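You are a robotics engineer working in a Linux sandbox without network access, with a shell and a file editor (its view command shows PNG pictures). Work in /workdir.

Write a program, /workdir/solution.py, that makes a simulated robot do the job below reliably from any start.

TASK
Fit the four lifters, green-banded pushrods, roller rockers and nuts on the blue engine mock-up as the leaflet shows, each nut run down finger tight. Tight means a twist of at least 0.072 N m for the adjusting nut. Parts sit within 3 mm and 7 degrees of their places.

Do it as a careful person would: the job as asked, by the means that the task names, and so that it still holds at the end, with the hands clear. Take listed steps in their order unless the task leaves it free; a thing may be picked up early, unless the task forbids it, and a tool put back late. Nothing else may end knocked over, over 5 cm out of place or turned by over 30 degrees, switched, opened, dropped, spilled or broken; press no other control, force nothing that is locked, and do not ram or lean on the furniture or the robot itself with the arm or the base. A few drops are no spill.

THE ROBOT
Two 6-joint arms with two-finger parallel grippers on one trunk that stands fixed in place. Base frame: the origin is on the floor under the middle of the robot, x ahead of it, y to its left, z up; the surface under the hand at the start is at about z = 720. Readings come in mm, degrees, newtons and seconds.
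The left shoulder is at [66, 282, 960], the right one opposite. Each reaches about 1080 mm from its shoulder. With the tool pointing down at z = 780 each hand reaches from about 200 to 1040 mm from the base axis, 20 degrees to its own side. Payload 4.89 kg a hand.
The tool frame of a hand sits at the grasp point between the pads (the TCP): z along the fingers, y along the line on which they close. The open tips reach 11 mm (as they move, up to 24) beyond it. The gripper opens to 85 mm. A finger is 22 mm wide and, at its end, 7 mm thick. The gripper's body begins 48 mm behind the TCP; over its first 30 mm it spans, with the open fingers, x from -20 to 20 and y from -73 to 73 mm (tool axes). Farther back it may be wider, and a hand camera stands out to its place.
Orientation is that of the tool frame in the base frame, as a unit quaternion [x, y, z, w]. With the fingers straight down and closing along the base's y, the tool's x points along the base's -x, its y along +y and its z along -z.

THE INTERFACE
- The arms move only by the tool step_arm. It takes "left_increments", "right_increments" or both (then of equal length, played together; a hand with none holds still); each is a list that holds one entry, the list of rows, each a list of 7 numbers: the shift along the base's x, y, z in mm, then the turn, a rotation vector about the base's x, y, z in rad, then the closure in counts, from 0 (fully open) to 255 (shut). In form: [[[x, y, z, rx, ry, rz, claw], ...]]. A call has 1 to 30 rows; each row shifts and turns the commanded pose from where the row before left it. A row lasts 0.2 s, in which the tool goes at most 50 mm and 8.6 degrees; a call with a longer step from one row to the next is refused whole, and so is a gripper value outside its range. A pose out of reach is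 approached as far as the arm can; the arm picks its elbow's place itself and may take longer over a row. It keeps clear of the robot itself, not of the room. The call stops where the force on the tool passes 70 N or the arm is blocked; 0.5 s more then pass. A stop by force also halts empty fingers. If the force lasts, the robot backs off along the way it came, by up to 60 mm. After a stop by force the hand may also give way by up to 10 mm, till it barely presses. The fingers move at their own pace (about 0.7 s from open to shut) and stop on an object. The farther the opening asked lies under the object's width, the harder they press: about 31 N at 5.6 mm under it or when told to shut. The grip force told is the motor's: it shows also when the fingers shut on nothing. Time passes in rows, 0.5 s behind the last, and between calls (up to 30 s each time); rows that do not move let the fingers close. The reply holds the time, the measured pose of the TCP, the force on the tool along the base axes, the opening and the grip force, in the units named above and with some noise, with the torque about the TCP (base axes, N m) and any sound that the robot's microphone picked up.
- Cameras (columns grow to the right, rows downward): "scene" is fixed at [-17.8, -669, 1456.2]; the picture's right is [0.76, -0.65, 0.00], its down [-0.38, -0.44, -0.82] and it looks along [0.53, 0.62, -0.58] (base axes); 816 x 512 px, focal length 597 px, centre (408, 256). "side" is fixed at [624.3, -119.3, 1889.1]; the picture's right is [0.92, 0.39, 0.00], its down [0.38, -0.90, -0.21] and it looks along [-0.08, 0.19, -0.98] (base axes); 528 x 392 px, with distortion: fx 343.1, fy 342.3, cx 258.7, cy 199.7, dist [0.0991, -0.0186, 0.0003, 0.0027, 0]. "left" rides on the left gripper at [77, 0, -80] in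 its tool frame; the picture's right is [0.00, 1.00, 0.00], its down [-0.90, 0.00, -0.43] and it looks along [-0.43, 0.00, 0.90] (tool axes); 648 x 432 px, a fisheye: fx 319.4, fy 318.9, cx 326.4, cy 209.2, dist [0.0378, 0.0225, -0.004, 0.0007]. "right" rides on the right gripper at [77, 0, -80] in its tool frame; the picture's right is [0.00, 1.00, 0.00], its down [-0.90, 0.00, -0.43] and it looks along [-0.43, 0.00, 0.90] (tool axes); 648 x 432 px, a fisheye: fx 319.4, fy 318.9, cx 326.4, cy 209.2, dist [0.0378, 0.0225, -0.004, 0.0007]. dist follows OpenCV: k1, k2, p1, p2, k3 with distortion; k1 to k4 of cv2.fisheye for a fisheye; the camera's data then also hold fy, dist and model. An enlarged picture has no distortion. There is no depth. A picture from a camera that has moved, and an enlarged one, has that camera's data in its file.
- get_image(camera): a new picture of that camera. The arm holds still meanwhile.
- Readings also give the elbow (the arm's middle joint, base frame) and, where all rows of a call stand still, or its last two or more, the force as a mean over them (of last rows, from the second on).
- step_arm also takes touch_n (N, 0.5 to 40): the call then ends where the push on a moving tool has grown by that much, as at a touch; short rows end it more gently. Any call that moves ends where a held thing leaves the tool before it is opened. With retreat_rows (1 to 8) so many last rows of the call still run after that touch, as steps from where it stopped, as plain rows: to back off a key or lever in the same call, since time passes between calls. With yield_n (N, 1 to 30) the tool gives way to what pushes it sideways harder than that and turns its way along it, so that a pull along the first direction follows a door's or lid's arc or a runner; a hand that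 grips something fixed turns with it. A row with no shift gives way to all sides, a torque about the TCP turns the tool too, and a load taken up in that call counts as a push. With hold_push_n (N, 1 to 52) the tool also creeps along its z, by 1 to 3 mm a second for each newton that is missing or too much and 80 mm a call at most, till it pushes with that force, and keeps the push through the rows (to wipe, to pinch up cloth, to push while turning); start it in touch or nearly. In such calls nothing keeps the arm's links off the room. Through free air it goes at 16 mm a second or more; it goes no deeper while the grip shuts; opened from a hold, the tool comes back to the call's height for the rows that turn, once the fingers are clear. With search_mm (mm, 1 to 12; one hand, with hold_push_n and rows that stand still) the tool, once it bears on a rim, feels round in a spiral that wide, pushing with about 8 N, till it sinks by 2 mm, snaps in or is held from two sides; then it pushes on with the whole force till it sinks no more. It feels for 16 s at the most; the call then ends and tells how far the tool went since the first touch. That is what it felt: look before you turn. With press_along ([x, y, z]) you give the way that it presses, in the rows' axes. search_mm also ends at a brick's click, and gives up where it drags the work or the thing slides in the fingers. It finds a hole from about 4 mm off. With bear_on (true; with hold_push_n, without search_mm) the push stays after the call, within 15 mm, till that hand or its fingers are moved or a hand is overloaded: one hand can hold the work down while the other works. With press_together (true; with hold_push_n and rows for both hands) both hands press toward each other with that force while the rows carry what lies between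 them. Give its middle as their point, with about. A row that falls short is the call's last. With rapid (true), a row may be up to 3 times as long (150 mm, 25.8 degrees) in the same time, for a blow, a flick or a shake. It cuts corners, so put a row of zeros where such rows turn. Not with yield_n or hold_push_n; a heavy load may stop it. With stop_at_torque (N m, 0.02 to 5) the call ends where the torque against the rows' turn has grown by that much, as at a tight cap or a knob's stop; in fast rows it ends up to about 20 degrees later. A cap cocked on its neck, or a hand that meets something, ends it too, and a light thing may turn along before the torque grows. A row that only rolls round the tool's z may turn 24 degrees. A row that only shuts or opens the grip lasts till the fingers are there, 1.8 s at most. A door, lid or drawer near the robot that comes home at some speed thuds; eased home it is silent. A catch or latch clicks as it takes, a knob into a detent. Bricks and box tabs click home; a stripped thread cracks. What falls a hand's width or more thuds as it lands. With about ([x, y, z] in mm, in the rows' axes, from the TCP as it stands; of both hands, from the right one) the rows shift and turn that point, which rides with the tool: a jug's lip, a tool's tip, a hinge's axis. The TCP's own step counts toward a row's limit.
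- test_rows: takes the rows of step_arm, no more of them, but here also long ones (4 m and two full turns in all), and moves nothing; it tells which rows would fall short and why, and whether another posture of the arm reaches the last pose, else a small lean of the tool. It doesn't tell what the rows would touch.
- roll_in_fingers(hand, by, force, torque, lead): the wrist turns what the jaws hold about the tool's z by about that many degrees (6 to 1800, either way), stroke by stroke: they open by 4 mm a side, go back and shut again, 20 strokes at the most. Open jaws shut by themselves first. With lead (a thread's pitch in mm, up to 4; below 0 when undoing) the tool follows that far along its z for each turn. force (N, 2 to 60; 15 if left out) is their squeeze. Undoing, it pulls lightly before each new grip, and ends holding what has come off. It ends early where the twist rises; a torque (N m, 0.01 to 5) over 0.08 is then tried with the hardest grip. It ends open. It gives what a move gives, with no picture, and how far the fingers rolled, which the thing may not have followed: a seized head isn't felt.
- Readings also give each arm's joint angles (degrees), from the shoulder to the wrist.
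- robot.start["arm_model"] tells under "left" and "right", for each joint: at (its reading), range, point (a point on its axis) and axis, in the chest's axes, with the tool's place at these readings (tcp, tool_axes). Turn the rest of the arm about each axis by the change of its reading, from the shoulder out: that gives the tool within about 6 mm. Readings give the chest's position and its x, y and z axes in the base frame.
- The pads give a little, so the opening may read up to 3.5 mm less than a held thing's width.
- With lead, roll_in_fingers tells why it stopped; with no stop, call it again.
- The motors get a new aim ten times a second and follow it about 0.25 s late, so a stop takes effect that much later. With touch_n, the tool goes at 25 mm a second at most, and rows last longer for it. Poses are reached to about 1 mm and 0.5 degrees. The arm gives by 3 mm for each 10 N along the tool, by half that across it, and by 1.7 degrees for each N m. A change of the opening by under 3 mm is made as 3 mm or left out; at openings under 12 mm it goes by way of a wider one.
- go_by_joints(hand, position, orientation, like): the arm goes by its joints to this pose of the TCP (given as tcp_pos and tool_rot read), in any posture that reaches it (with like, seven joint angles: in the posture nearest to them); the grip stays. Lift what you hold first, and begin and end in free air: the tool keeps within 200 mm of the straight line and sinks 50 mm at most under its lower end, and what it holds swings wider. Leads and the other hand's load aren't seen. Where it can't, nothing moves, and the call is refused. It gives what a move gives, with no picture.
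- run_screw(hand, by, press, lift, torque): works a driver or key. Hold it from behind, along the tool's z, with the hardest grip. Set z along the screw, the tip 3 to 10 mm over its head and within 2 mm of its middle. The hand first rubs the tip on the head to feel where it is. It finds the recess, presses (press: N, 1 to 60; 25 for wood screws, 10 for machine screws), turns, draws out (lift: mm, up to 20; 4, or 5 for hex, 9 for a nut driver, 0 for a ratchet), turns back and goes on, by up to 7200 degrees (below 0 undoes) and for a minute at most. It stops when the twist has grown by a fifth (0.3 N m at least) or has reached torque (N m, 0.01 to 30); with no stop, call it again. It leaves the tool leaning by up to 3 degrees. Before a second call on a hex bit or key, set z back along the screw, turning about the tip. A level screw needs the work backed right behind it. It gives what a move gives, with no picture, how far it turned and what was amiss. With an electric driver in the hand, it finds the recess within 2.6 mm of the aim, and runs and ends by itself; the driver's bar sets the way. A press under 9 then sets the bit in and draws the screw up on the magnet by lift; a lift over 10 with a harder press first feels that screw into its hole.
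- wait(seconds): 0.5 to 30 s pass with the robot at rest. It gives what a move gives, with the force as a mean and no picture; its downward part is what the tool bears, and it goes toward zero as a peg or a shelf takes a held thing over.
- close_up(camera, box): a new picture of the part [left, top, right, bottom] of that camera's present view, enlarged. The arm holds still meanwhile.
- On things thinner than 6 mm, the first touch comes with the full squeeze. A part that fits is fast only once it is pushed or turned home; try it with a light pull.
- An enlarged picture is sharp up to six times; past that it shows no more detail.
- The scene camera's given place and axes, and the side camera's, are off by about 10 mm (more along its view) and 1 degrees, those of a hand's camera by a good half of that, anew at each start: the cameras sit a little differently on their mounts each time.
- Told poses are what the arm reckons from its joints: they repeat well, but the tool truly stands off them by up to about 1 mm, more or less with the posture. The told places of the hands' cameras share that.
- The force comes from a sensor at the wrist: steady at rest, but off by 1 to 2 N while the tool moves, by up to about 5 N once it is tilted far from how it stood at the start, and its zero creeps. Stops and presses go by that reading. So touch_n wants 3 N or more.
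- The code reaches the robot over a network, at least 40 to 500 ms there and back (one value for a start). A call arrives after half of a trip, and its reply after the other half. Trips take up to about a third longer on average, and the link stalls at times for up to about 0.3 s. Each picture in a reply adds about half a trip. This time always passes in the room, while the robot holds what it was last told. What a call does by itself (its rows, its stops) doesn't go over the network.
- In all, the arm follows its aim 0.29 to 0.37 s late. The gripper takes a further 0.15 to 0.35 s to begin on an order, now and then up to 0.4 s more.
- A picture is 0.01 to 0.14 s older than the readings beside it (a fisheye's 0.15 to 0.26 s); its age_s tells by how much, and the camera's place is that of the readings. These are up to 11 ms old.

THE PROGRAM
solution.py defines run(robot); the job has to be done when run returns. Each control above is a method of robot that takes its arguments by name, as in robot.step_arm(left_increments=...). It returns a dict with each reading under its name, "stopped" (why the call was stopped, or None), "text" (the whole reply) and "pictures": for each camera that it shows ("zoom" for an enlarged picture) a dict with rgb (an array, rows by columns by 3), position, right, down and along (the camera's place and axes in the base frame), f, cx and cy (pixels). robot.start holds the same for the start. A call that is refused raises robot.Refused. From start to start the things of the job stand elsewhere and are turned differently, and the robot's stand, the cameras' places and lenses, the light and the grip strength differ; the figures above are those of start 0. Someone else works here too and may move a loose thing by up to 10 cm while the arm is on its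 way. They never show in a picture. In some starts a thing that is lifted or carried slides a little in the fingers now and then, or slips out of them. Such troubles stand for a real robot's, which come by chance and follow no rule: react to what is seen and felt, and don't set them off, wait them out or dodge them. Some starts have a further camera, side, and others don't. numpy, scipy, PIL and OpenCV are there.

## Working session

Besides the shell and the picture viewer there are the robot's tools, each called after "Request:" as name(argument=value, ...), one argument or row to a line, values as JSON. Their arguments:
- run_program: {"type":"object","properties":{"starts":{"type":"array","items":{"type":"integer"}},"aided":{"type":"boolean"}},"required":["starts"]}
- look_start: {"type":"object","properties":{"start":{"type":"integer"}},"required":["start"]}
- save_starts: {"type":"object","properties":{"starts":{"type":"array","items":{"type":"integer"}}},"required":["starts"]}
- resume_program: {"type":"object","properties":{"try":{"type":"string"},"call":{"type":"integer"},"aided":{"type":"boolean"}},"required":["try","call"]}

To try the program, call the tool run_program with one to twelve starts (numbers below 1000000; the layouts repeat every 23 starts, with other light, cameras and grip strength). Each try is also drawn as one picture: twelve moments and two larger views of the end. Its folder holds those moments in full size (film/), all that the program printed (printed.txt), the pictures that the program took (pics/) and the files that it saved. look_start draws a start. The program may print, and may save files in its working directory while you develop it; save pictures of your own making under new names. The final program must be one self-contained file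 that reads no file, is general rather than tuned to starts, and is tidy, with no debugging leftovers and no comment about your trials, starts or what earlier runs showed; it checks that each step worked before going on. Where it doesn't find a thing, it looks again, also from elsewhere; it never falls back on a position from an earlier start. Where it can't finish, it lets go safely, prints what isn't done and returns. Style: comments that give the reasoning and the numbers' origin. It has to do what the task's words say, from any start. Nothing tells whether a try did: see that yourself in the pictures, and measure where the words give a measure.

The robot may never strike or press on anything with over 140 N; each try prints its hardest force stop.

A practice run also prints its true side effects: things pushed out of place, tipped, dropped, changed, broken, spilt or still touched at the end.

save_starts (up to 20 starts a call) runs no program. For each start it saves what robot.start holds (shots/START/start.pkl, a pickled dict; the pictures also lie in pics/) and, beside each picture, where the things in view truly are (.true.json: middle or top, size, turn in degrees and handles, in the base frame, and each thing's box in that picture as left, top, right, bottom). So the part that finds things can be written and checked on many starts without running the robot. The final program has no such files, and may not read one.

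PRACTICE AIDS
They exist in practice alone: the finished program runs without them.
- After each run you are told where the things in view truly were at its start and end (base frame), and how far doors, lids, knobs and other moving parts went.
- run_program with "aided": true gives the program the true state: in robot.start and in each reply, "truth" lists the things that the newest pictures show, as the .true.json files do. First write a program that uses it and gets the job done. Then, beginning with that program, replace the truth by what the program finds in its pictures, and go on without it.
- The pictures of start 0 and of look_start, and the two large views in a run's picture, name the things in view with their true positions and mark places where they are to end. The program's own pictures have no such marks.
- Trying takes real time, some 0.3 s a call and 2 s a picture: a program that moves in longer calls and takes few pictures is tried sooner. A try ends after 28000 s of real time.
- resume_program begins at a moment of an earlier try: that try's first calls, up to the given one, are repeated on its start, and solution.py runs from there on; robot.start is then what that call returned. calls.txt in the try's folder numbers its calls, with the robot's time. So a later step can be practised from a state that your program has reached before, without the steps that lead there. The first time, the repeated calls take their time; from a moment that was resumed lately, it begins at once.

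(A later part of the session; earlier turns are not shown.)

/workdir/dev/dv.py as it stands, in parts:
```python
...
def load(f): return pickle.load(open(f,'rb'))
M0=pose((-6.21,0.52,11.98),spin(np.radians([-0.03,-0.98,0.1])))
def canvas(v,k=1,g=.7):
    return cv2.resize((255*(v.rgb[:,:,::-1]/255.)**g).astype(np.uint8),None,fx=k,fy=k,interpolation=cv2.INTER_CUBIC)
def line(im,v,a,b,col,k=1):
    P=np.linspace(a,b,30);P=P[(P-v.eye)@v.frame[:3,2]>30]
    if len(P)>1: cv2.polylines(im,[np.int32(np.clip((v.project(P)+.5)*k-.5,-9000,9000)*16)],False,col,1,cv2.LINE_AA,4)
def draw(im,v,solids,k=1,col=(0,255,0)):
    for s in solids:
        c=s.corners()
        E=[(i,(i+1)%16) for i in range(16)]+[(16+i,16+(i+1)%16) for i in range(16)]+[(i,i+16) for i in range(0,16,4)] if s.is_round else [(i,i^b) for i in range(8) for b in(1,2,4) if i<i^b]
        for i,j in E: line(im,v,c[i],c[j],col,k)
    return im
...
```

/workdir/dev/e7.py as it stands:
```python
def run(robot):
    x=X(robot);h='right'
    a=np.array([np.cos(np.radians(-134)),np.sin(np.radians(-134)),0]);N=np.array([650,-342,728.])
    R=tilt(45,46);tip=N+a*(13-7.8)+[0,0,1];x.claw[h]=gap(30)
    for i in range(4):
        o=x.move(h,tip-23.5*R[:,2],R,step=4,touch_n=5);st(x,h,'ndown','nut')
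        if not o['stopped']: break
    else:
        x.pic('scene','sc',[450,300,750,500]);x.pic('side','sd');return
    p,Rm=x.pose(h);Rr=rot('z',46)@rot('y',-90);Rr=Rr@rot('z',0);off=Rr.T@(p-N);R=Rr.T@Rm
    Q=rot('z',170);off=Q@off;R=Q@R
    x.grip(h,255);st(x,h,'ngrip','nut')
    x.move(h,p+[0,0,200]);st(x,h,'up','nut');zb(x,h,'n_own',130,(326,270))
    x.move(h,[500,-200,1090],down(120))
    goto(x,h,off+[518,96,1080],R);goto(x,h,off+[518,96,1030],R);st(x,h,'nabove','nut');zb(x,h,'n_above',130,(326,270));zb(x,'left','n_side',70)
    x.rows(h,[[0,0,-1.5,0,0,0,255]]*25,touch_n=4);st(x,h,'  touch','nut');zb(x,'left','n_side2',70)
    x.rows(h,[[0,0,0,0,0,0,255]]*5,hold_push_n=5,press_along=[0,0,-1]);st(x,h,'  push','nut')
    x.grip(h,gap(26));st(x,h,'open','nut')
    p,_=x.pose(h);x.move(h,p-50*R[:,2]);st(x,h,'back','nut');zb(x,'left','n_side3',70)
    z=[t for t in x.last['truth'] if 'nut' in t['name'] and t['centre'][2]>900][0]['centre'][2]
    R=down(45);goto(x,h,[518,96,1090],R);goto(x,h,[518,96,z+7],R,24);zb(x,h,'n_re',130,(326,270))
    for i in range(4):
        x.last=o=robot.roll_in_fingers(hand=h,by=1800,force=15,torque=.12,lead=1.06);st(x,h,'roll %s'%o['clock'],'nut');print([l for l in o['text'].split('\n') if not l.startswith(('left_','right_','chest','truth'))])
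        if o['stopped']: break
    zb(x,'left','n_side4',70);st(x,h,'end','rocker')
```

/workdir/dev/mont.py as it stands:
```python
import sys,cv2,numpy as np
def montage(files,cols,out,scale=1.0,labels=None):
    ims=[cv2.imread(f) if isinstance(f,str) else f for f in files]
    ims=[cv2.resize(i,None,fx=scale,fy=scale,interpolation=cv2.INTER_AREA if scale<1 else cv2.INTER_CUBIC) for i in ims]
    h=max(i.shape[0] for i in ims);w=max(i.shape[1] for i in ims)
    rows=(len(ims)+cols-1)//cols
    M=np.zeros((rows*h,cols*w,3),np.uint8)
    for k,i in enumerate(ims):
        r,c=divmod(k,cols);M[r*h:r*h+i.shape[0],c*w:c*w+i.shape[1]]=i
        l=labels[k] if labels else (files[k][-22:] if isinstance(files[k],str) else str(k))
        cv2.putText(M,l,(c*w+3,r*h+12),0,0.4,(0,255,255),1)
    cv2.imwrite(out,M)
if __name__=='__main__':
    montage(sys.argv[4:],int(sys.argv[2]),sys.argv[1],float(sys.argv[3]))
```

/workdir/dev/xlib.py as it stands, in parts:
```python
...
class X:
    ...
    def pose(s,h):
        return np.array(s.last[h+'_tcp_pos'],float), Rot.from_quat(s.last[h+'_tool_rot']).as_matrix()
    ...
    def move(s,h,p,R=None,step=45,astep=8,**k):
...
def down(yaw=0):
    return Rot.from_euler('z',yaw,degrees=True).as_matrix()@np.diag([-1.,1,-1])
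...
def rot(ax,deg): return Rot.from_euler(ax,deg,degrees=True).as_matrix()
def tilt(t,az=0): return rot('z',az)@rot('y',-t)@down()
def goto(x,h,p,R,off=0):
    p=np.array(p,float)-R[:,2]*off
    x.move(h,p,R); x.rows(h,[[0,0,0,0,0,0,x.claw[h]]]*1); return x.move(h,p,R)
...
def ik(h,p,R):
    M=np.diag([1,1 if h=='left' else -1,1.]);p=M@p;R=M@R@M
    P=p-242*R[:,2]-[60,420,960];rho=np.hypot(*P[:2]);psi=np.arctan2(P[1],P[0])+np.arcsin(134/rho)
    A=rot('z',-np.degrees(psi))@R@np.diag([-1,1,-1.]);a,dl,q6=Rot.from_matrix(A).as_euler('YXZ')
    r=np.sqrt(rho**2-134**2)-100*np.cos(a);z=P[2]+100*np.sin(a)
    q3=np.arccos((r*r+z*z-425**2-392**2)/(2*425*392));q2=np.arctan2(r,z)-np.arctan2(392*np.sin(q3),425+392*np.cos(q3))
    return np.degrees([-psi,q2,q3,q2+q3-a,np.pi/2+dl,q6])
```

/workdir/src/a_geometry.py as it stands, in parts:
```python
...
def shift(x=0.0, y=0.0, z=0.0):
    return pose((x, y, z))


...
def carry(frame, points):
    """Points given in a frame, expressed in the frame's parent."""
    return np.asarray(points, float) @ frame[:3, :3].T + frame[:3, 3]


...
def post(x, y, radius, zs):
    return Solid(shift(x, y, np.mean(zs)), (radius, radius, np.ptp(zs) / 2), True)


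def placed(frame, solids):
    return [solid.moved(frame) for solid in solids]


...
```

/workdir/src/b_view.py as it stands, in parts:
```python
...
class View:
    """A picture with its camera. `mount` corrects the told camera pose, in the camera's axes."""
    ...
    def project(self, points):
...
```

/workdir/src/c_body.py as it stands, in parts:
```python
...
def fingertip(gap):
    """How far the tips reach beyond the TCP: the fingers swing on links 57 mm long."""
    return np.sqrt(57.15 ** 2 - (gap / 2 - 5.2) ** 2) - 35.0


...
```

View /workdir/tmp/m.png

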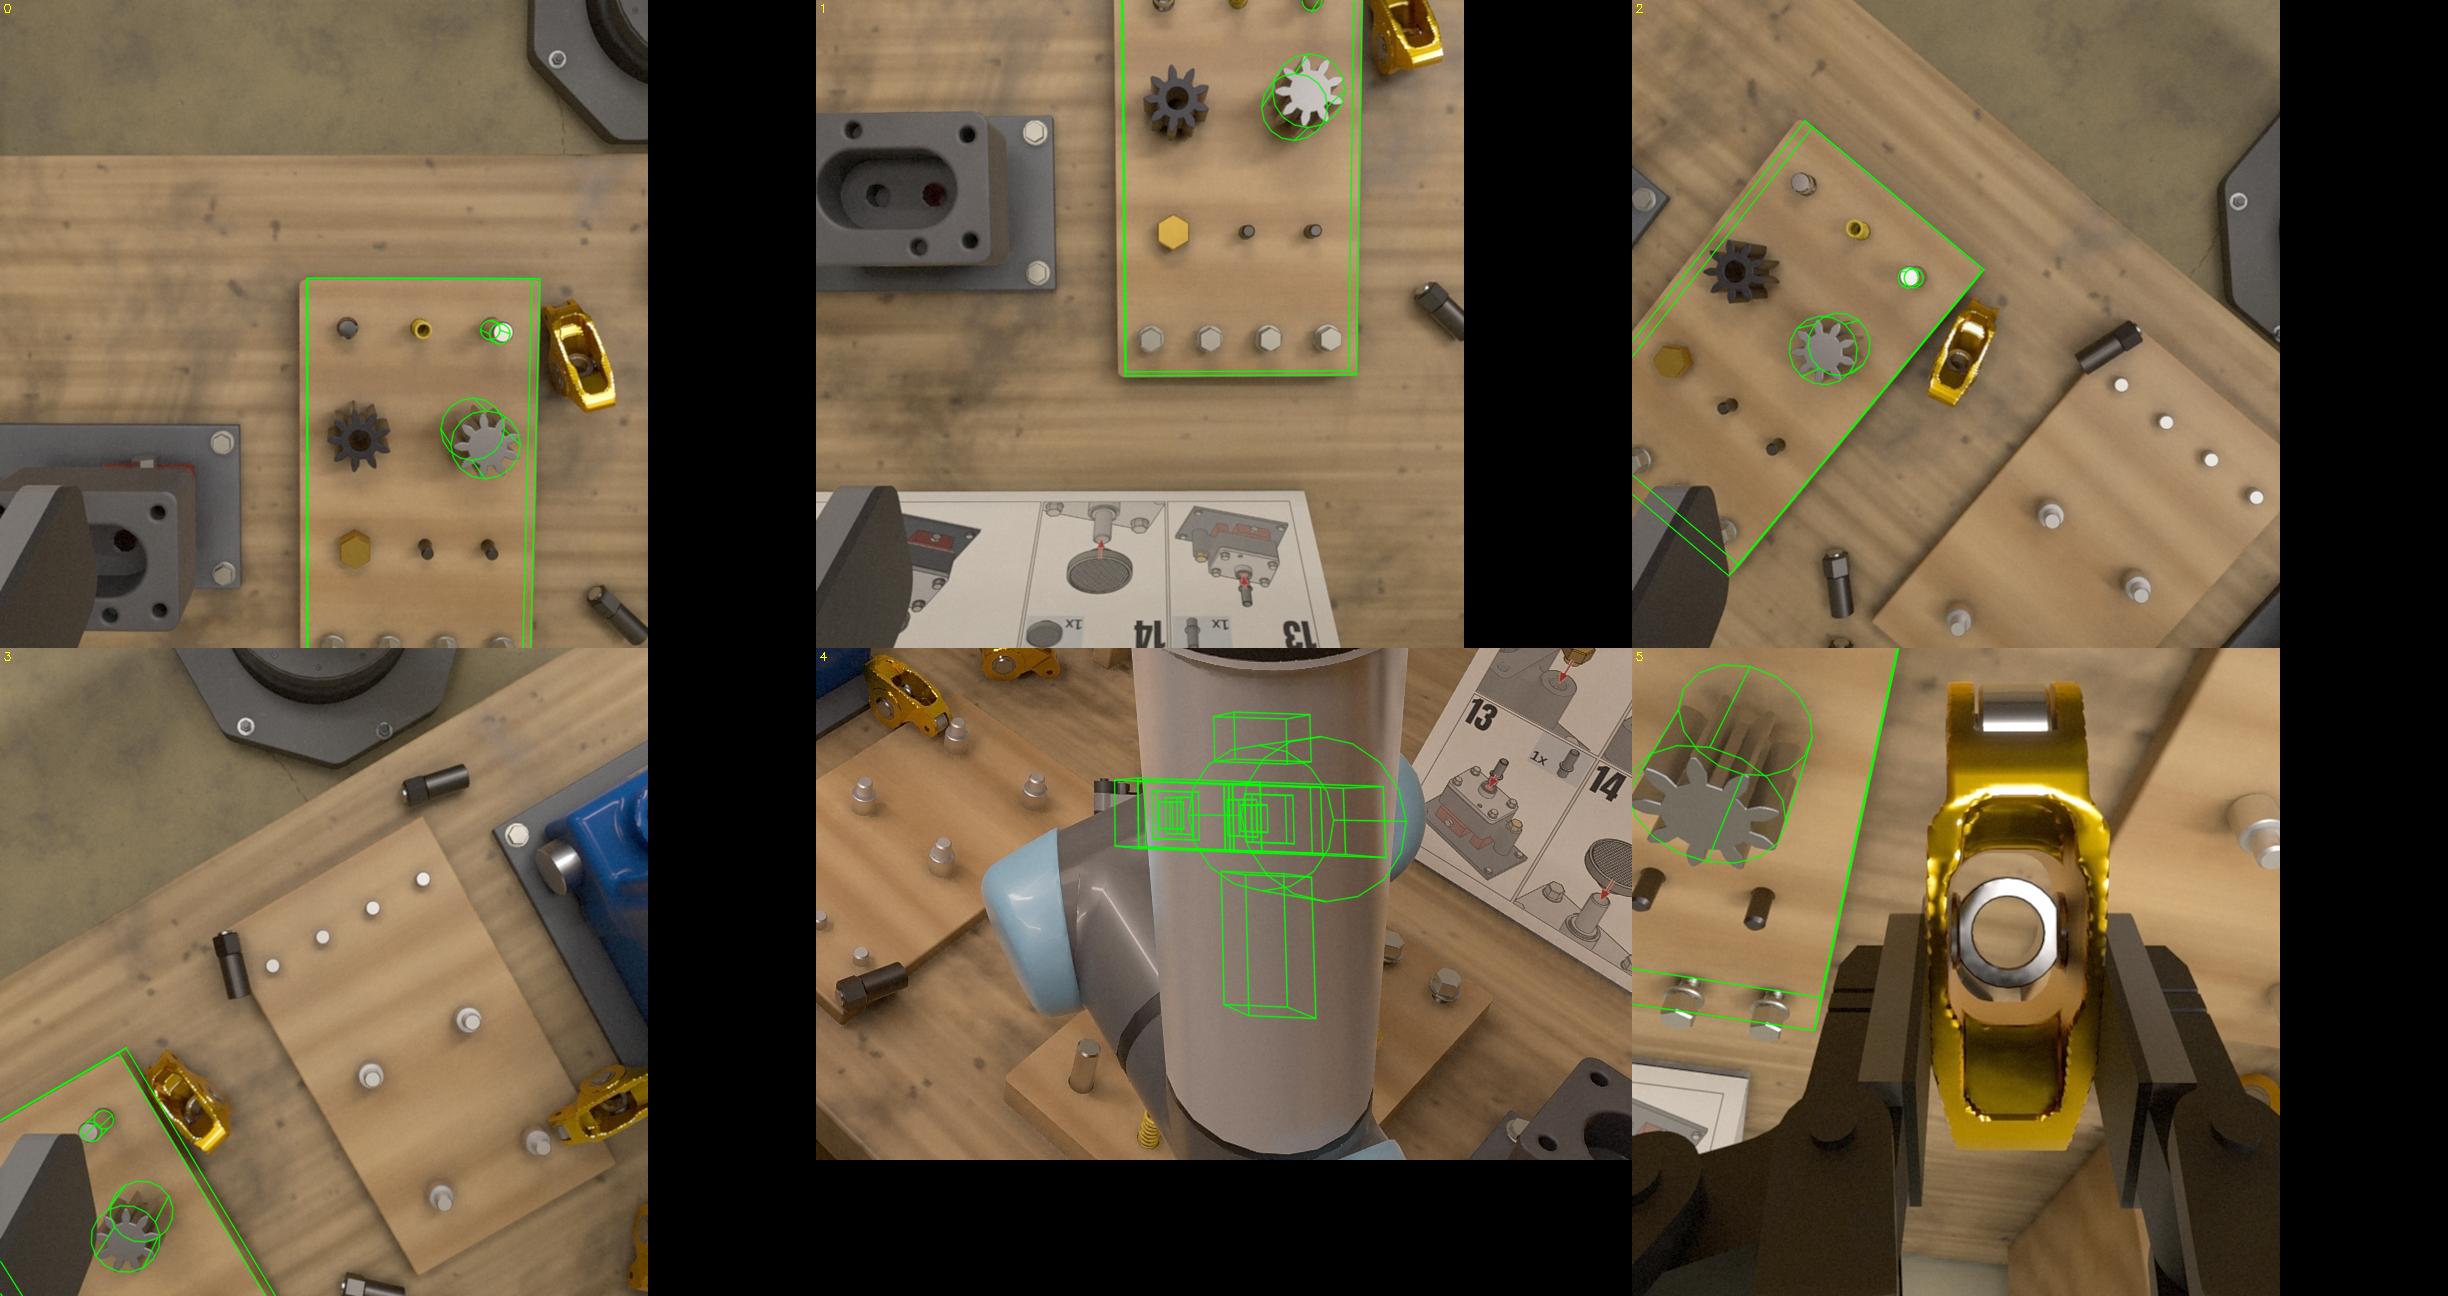

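```bash
cd /workdir; python - <<'E'
s=open('dev/e7.py').read()
s=s.replace("    for i in range(4):\n        o=x.move(h,tip","    x.move(h,[636,-356,900],R);x.move(h,[636,-356,900],R@rot('z',-90));R=R@rot('z',-179.9);goto(x,h,[636,-356,900],R);goto(x,h,tip+[0,0,40],R,23.5)\n    for i in range(1):\n        o=x.move(h,tip").replace("if not o['stopped']: break\n    else","if x.pose(h)[0][2]<750: break\n    else").replace("down(120)","down(-40)").replace("R=down(45);goto","R=down(-10);goto")
open('dev/e7.py','w').write(s)
exec(open('/workdir/dev/xlib.py').read())
R=tilt(45,46)
for a in (0,-90,-179.9): print(ik('right',np.array([636,-356,900.]),R@rot('z',a)))
R=R@rot('z',-179.9);print(ik('right',np.array([500,-200,1090.]),down(-40)))
Rr=rot('z',46)@rot('y',-90);R=rot('z',170)@Rr.T@R;print(R,ik('right',np.array([510,96,1040.]),R))
E
cat dev/xlib.py dev/e7.py > solution.py
```

```text
[-24.3  17.6 128.7 164.9  48.3 -63.1]
[ -24.3   17.6  128.7  164.9   48.3 -153.1]
[-24.3  17.6 128.7 164.9  48.3 117. ]
[10.8 -2.  99.8 97.7 90.  50.8]
[[-0.7  0.2  0.7]
 [ 0.1  1.  -0.1]
 [-0.7  0.  -0.7]] [ 50.1  22.8  95.5 144.7 127.8  51. ]
```

```bash
cd /workdir; sed -i "s/R@rot('z',-90)/R@rot('z',90)/; s/Q=rot('z',170)/Q=rot('z',200)/" dev/e7.py; cat dev/xlib.py dev/e7.py > solution.py
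```

```text
(no output)
```

Request:
resume_program(
  try="010_start0",
  call=147,
  aided=true,
)

```text
start 0: the program ran to its end; ended at 419 s after 38 calls; force stops 0; side effects: none; picture: runs/012_start0/film.png
truly, at the start (base frame, mm): solid lifter middle [396.0, 212.0, 731.0], turned -102.0 degrees; green-banded pushrod middle [620.0, 316.0, 809.0], turned -93.0 degrees; roller rocker middle [611.0, -148.0, 741.0], turned 92.0 degrees; solid lifter middle [362.0, 354.0, 745.0], turned 62.0 degrees; green-banded pushrod middle [615.0, 220.0, 809.0], turned -93.0 degrees; roller rocker middle [480.0, -376.0, 739.0], turned 15.0 degrees; solid lifter middle [586.0, 353.0, 745.0], turned 37.0 degrees; green-banded pushrod middle [685.0, 313.0, 809.0], turned -93.0 degrees; roller rocker middle [706.0, -55.0, 739.0], turned 163.0 degrees; solid lifter middle [439.0, 310.0, 745.0], turned -71.0 degrees; green-banded pushrod middle [682.0, 265.0, 809.0], turned -93.0 degrees; roller rocker middle [713.0, -161.0, 739.0], turned 137.0 degrees; adjusting nut middle [382.0, -144.0, 728.0], turned -13.0 degrees; adjusting nut middle [697.0, -304.0, 728.0], turned -57.0 degrees; adjusting nut middle [416.0, -310.0, 740.0], turned -107.0 degrees; adjusting nut middle [650.0, -342.0, 728.0], turned -44.0 degrees
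truly, at the end (base frame, mm): solid lifter middle [396.0, 212.0, 731.0], turned -102.0 degrees; green-banded pushrod middle [479.0, 96.0, 894.0], turned -93.0 degrees; roller rocker middle [611.0, -148.0, 741.0], turned 92.0 degrees; solid lifter middle [362.0, 354.0, 745.0], turned 62.0 degrees; green-banded pushrod middle [616.0, 221.0, 809.0], turned -93.0 degrees; roller rocker middle [520.0, 96.0, 981.0], turned -180.0 degrees; solid lifter middle [586.0, 353.0, 745.0], turned 37.0 degrees; green-banded pushrod middle [685.0, 314.0, 809.0], turned -93.0 degrees; roller rocker middle [706.0, -55.0, 739.0], turned 163.0 degrees; solid lifter middle [465.0, 96.0, 791.0], turned -124.0 degrees; green-banded pushrod middle [681.0, 266.0, 809.0], turned -93.0 degrees; roller rocker middle [713.0, -161.0, 739.0], turned 137.0 degrees; adjusting nut middle [382.0, -144.0, 728.0], turned -13.0 degrees; adjusting nut middle [697.0, -304.0, 728.0], turned -57.0 degrees; adjusting nut middle [416.0, -310.0, 740.0], turned -107.0 degrees; adjusting nut middle [518.0, 96.0, 999.0], turned 69.0 degrees
ndown [634.3, -357.4, 745.9] F [0.4, 1.0, 0.5] T [-0.17, 0.05, 0.05] gap 31.2 0.0 [650.0, -342.0, 728.0] -44.0 90 
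ngrip [634.4, -357.4, 746.1] F [0.2, 0.7, 0.5] T [-0.12, 0.03, 0.06] gap 17.9 30.9 [649.0, -342.0, 728.0] -44.0 90 
up [634.2, -357.3, 945.4] F [1.3, 1.0, -0.3] T [-0.12, 0.1, 0.08] gap 17.9 30.6 [649.0, -342.0, 927.0] -44.0 90 
nabove [501.8, 89.4, 1052.4] F [-0.5, 0.8, -0.7] T [-0.09, -0.14, -0.05] gap 17.9 30.3 [518.0, 95.0, 1030.0] 111.0 0 
  touch [501.0, 90.0, 1029.2] F [-0.3, 1.1, 0.1] T [-0.02, -0.17, -0.01] gap 17.9 30.7 [518.0, 96.0, 1006.0] 112.0 0 {'stopped in row 17 (right hand)': 'the force on the tool changed by as much as was asked; the commanded p'}
  push [500.9, 89.9, 1029.1] F [-0.1, 3.8, 4.6] T [0.04, -0.25, 0.08] gap 17.9 31.0 [518.0, 96.0, 1006.0] 112.0 0 
open [500.9, 90.0, 1029.1] F [-0.4, 0.3, -0.6] T [-0.02, -0.15, 0.0] gap 25.5 0.1 [518.0, 96.0, 1006.0] 112.0 0 
back [467.9, 76.9, 1061.3] F [-0.8, 0.6, -1.4] T [-0.03, -0.26, -0.06] gap 25.5 0.0 [518.0, 96.0, 1006.0] 112.0 0 
roll 321.9 [518.0, 96.7, 1033.5] F [0.4, 0.4, -0.5] T [-0.05, 0.07, 0.01] gap 24.7 0.1 [518.0, 96.0, 1003.0] -170.0 0 {'fingers rolled': '1000.0', 'strokes': '7'}
['clock: 321.9', 'fingers rolled: 1000.0', 'strokes: 7']
roll 383.7 [518.0, 96.6, 1030.0] F [0.1, 0.7, 0.3] T [-0.09, 0.04, 0.0] gap 24.7 0.1 [518.0, 96.0, 1000.0] 9.0 0 {'fingers rolled': '900.0', 'strokes': '6'}
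['clock: 383.7', 'fingers rolled: 900.0', 'strokes: 6']
roll 418.8 [516.8, 96.1, 1028.8] F [-0.3, -0.3, -0.4] T [0.07, -0.02, 0.0] gap 24.7 0.0 [518.0, 96.0, 999.0] 69.0 0 {'fingers rolled': '287.0', 'strokes': '4'}
['clock: 418.8', 'fingers rolled: 287.0', 'strokes: 4', 'stopped: the twist at the wrist rose to the torque asked for']
end [516.8, 96.1, 1028.8] F [-0.3, -0.3, -0.4] T [0.07, -0.02, 0.0] gap 24.7 0.0 [520.0, 96.0, 981.0] -180.0 1 {'fingers rolled': '287.0', 'strokes': '4'}
```

```bash
cd /workdir; cat runs/012_start0/printed.txt | cut -c1-900;  python dev/mont.py tmp/m.png 4 0.75 runs/012_start0/n_{own,above,side,side2,side3,re,side4}.png
```

```text
ndown [634.3, -357.4, 745.9] F [0.4, 1.0, 0.5] T [-0.17, 0.05, 0.05] gap 31.2 0.0 [650.0, -342.0, 728.0] -44.0 90 
ngrip [634.4, -357.4, 746.1] F [0.2, 0.7, 0.5] T [-0.12, 0.03, 0.06] gap 17.9 30.9 [649.0, -342.0, 728.0] -44.0 90 
up [634.2, -357.3, 945.4] F [1.3, 1.0, -0.3] T [-0.12, 0.1, 0.08] gap 17.9 30.6 [649.0, -342.0, 927.0] -44.0 90 
nabove [501.8, 89.4, 1052.4] F [-0.5, 0.8, -0.7] T [-0.09, -0.14, -0.05] gap 17.9 30.3 [518.0, 95.0, 1030.0] 111.0 0 
  touch [501.0, 90.0, 1029.2] F [-0.3, 1.1, 0.1] T [-0.02, -0.17, -0.01] gap 17.9 30.7 [518.0, 96.0, 1006.0] 112.0 0 {'stopped in row 17 (right hand)': 'the force on the tool changed by as much as was asked; the commanded p'}
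  push [500.9, 89.9, 1029.1] F [-0.1, 3.8, 4.6] T [0.04, -0.25, 0.08] gap 17.9 31.0 [518.0, 96.0, 1006.0] 112.0 0 
open [500.9, 90.0, 1029.1] F [-0.4, 0.3, -0.6] T [-0.02, -0.15, 0.0] gap 25.5 0.1 [518.0, 96.0, 1006.0] 112.0 0 
back [467.9, 76.9, 1061.3] F [-0.8, 0.6, -1.4] T [-0.03, -0.26, -0.06] gap 25.5 0.0 [518.0, 96.0, 1006.0] 112.0 0 
roll 321.9 [518.0, 96.7, 1033.5] F [0.4, 0.4, -0.5] T [-0.05, 0.07, 0.01] gap 24.7 0.1 [518.0, 96.0, 1003.0] -170.0 0 {'fingers rolled': '1000.0', 'strokes': '7'}
['clock: 321.9', 'fingers rolled: 1000.0', 'strokes: 7']
roll 383.7 [518.0, 96.6, 1030.0] F [0.1, 0.7, 0.3] T [-0.09, 0.04, 0.0] gap 24.7 0.1 [518.0, 96.0, 1000.0] 9.0 0 {'fingers rolled': '900.0', 'strokes': '6'}
['clock: 383.7', 'fingers rolled: 900.0', 'strokes: 6']
roll 418.8 [516.8, 96.1, 1028.8] F [-0.3, -0.3, -0.4] T [0.07, -0.02, 0.0] gap 24.7 0.0 [518.0, 96.0, 999.0] 69.0 0 {'fingers rolled': '287.0', 'strokes': '4'}
['clock: 418.8', 'fingers rolled: 287.0', 'strokes: 4', 'stopped: the twist at the wrist rose to the torque asked for']
end [516.8, 96.1, 1028.8] F [-0.3, -0.3, -0.4] T [0.07, -0.02, 0.0] gap 24.7 0.0 [520.0, 96.0, 981.0] -180.0 1 {'fingers rolled': '287.0', 'strokes': '4'}
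```

View /workdir/tmp/m.png

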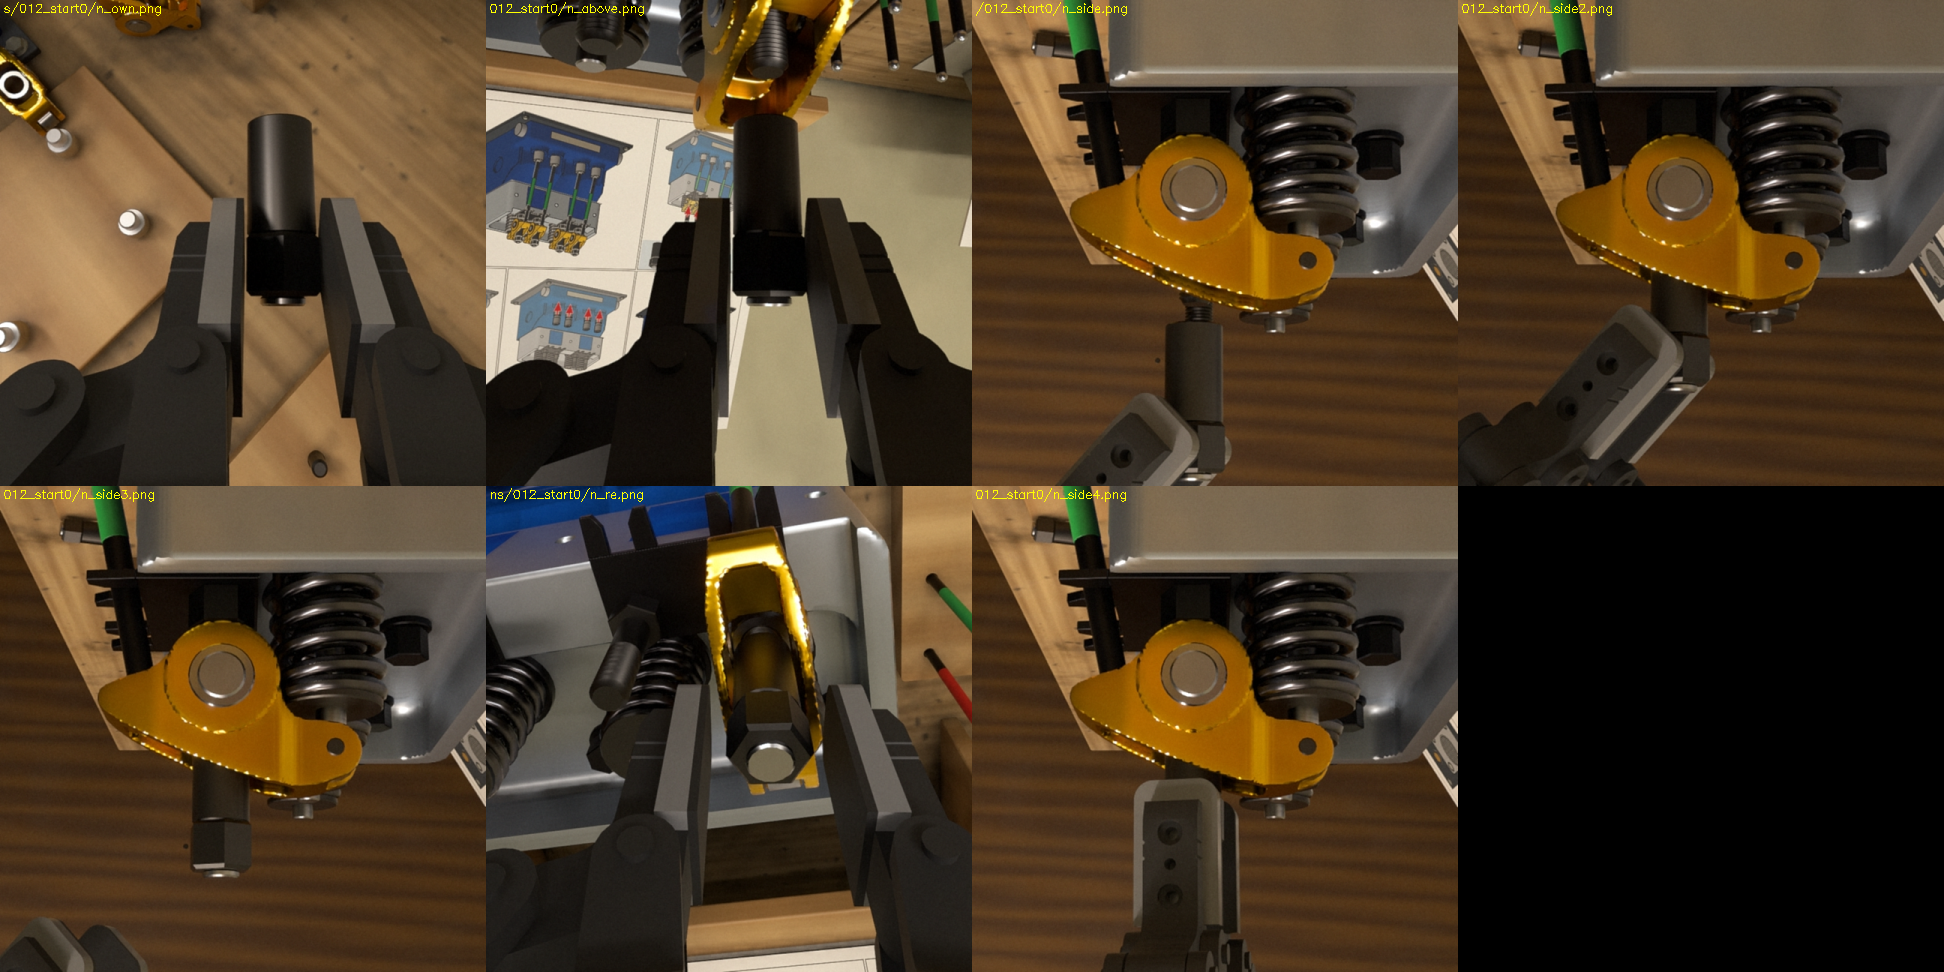

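```bash
cd /workdir; sed -i 's/\*\* 2) - 35.0/** 2) - 32.5/' src/c_body.py; cat > src/d_scene.py <<'E'


# ---------------------------------------------------------------------------------- the bench

# The engine's frame lies on the bench under the middle of the row of studs; x runs from the
# lifter bores to the valves. Each station has a bore, a guide fork, a stud and a valve.
STATIONS = (76.0, 34.0, -34.0, -76.0)
BORE_X, BORE_TOP, VALVE_X, STUD_TOP = -53.0, 73.5, 30.8, 274.0
BLUE_BLOCK = [box((-80, -30), (-108, 108), (8, 66)), box((-30, 97), (-108, 108), (8, 150))]
HEAD = box((-23.5, 88), (-105, 105), (150, 230))
BASE_PLATE = box((-93, 109), (-135, 135), (0, 8))
ENGINE = [BASE_PLATE, HEAD, *BLUE_BLOCK, box((-66, -40), (-122, 122), (15, 42))]
ENGINE += [post(x, y, 9, (8, 16)) for x in (-81, 97) for y in (-123, 123)]
ENGINE += [box((-38, 10), (y - 33, y + 33), (222, 226)) for y in (-55, 55)]
ENGINE += [solid for y in STATIONS for solid in (post(BORE_X, y, 19, (60, BORE_TOP)),
                                                 post(0, y, 4.8, (225, STUD_TOP)),
                                                 post(VALVE_X, y, 15, (215, 259)),
                                                 post(VALVE_X, y, 4, (259, 264)))]
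E
cat > tmp/t.py <<'E'
exec(open('dev/dv.py').read())
E=shift(518,20,720)
ims=[]
for f in [f'runs/005_start0/r_e{i}.pkl' for i in range(11)]+['runs/005_start0/r_sz06.pkl']:
    v=View(load(f),M0); ims.append(draw(canvas(v),v,placed(E,ENGINE)))
montage(ims,4,'tmp/m.png',.77)
E
python tmp/t.py
```

```text
(no output)
```

View /workdir/tmp/m.png

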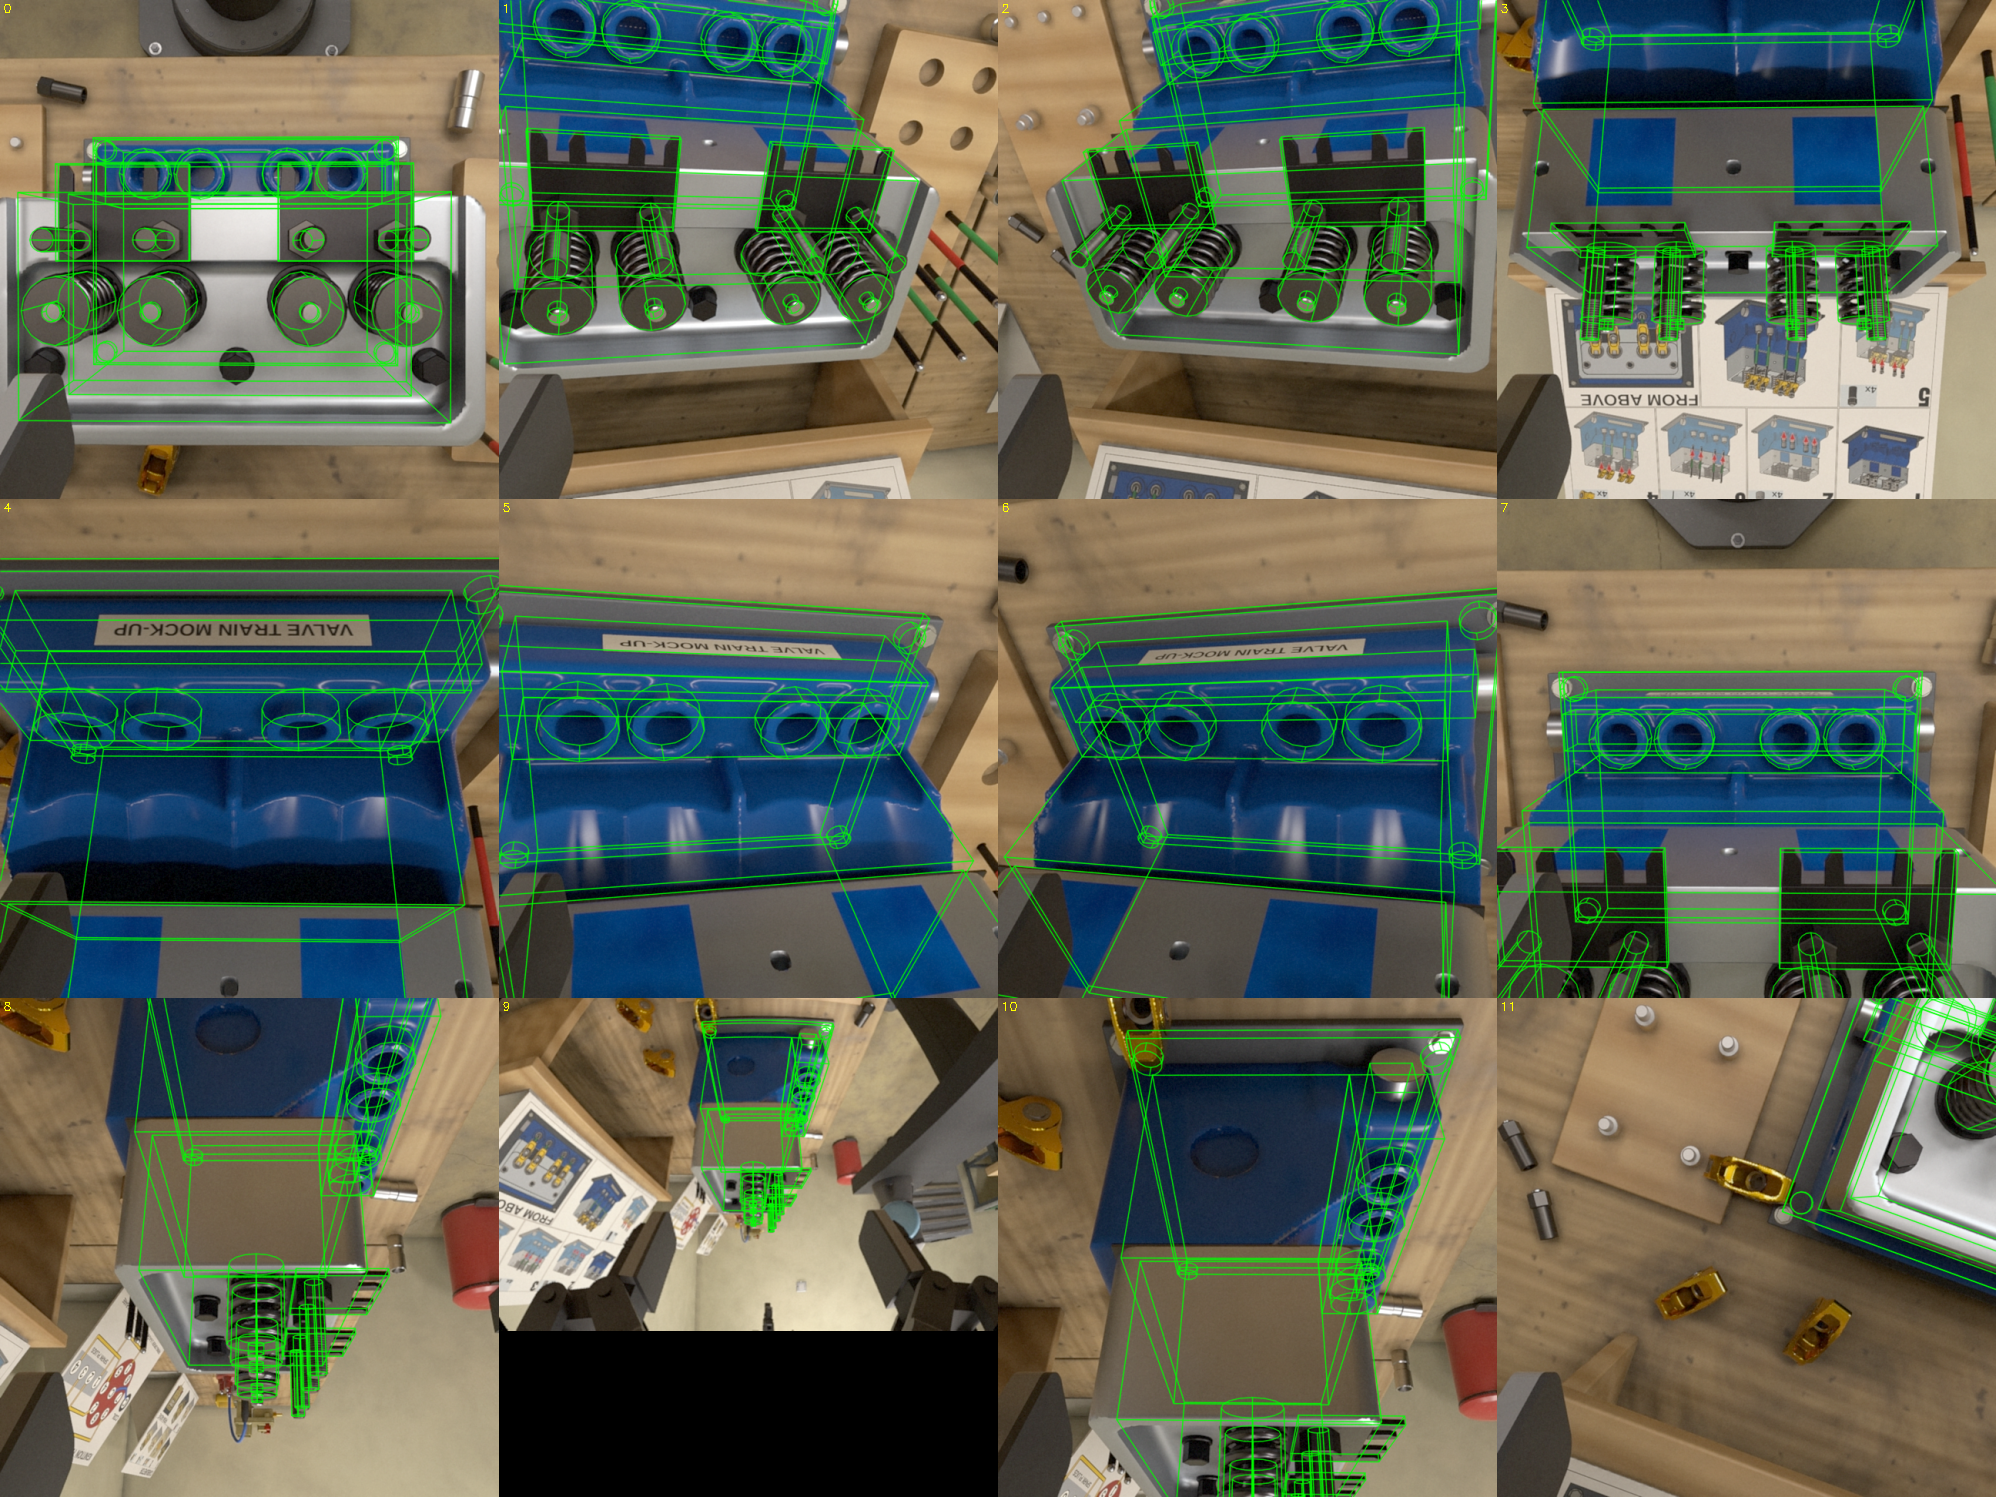

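```bash
cd /workdir; cat >> dev/dv.py <<'E'
def plane(v,F,axes,ra,rb,c,res=.5,step=20,g=.7):
    a=np.arange(ra[0],ra[1],res);b=np.arange(rb[0],rb[1],res)
    P=np.zeros((len(b),len(a),3));P[...,axes[0]]=a[None];P[...,axes[1]]=b[:,None];P[...,3-sum(axes)]=c
    im=cv2.remap(canvas(v,1,g),v.project(carry(F,P)).astype(np.float32),None,cv2.INTER_CUBIC)
    if step:
        o=im.copy()
        for t in np.arange(np.ceil(ra[0]/step)*step,ra[1],step): u=int(round((t-ra[0])/res));cv2.line(o,(u,0),(u,9999),(0,255,0));cv2.putText(im,'%g'%t,(u-8,24),0,.35,(0,255,255));cv2.putText(o,'%g'%t,(u-8,24),0,.35,(0,255,255))
        for t in np.arange(np.ceil(rb[0]/step)*step,rb[1],step): u=int(round((t-rb[0])/res));cv2.line(o,(0,u),(9999,u),(0,255,0));cv2.putText(im,'%g'%t,(0,u),0,.35,(0,255,255));cv2.putText(o,'%g'%t,(0,u),0,.35,(0,255,255))
        im=cv2.addWeighted(im,.75,o,.25,0)
    return im
E
cat > tmp/t.py <<'E'
exec(open('dev/dv.py').read())
E=shift(518,20,720)
V=lambda n:View(load(f'runs/005_start0/{n}.pkl'),M0)
ims=[plane(V('r_e0'),E,(0,1),(-100,150),(-160,160),224,.4),plane(V('r_e10'),E,(0,2),(-100,150),(-10,280),-112,.4),plane(V('r_sz06'),E,(0,1),(-100,150),(-340,-20),8,.4),
plane(V('r_e7'),E,(0,1),(-190,60),(-160,160),8,.4),plane(V('r_sz10'),E,(0,1),(-100,150),(-160,160),224,.4),plane(V('r_sz11'),E,(0,1),(-100,210),(130,360),30,.5)]
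montage(ims,3,'tmp/m.png')
E
python tmp/t.py
```

```text
(no output)
```

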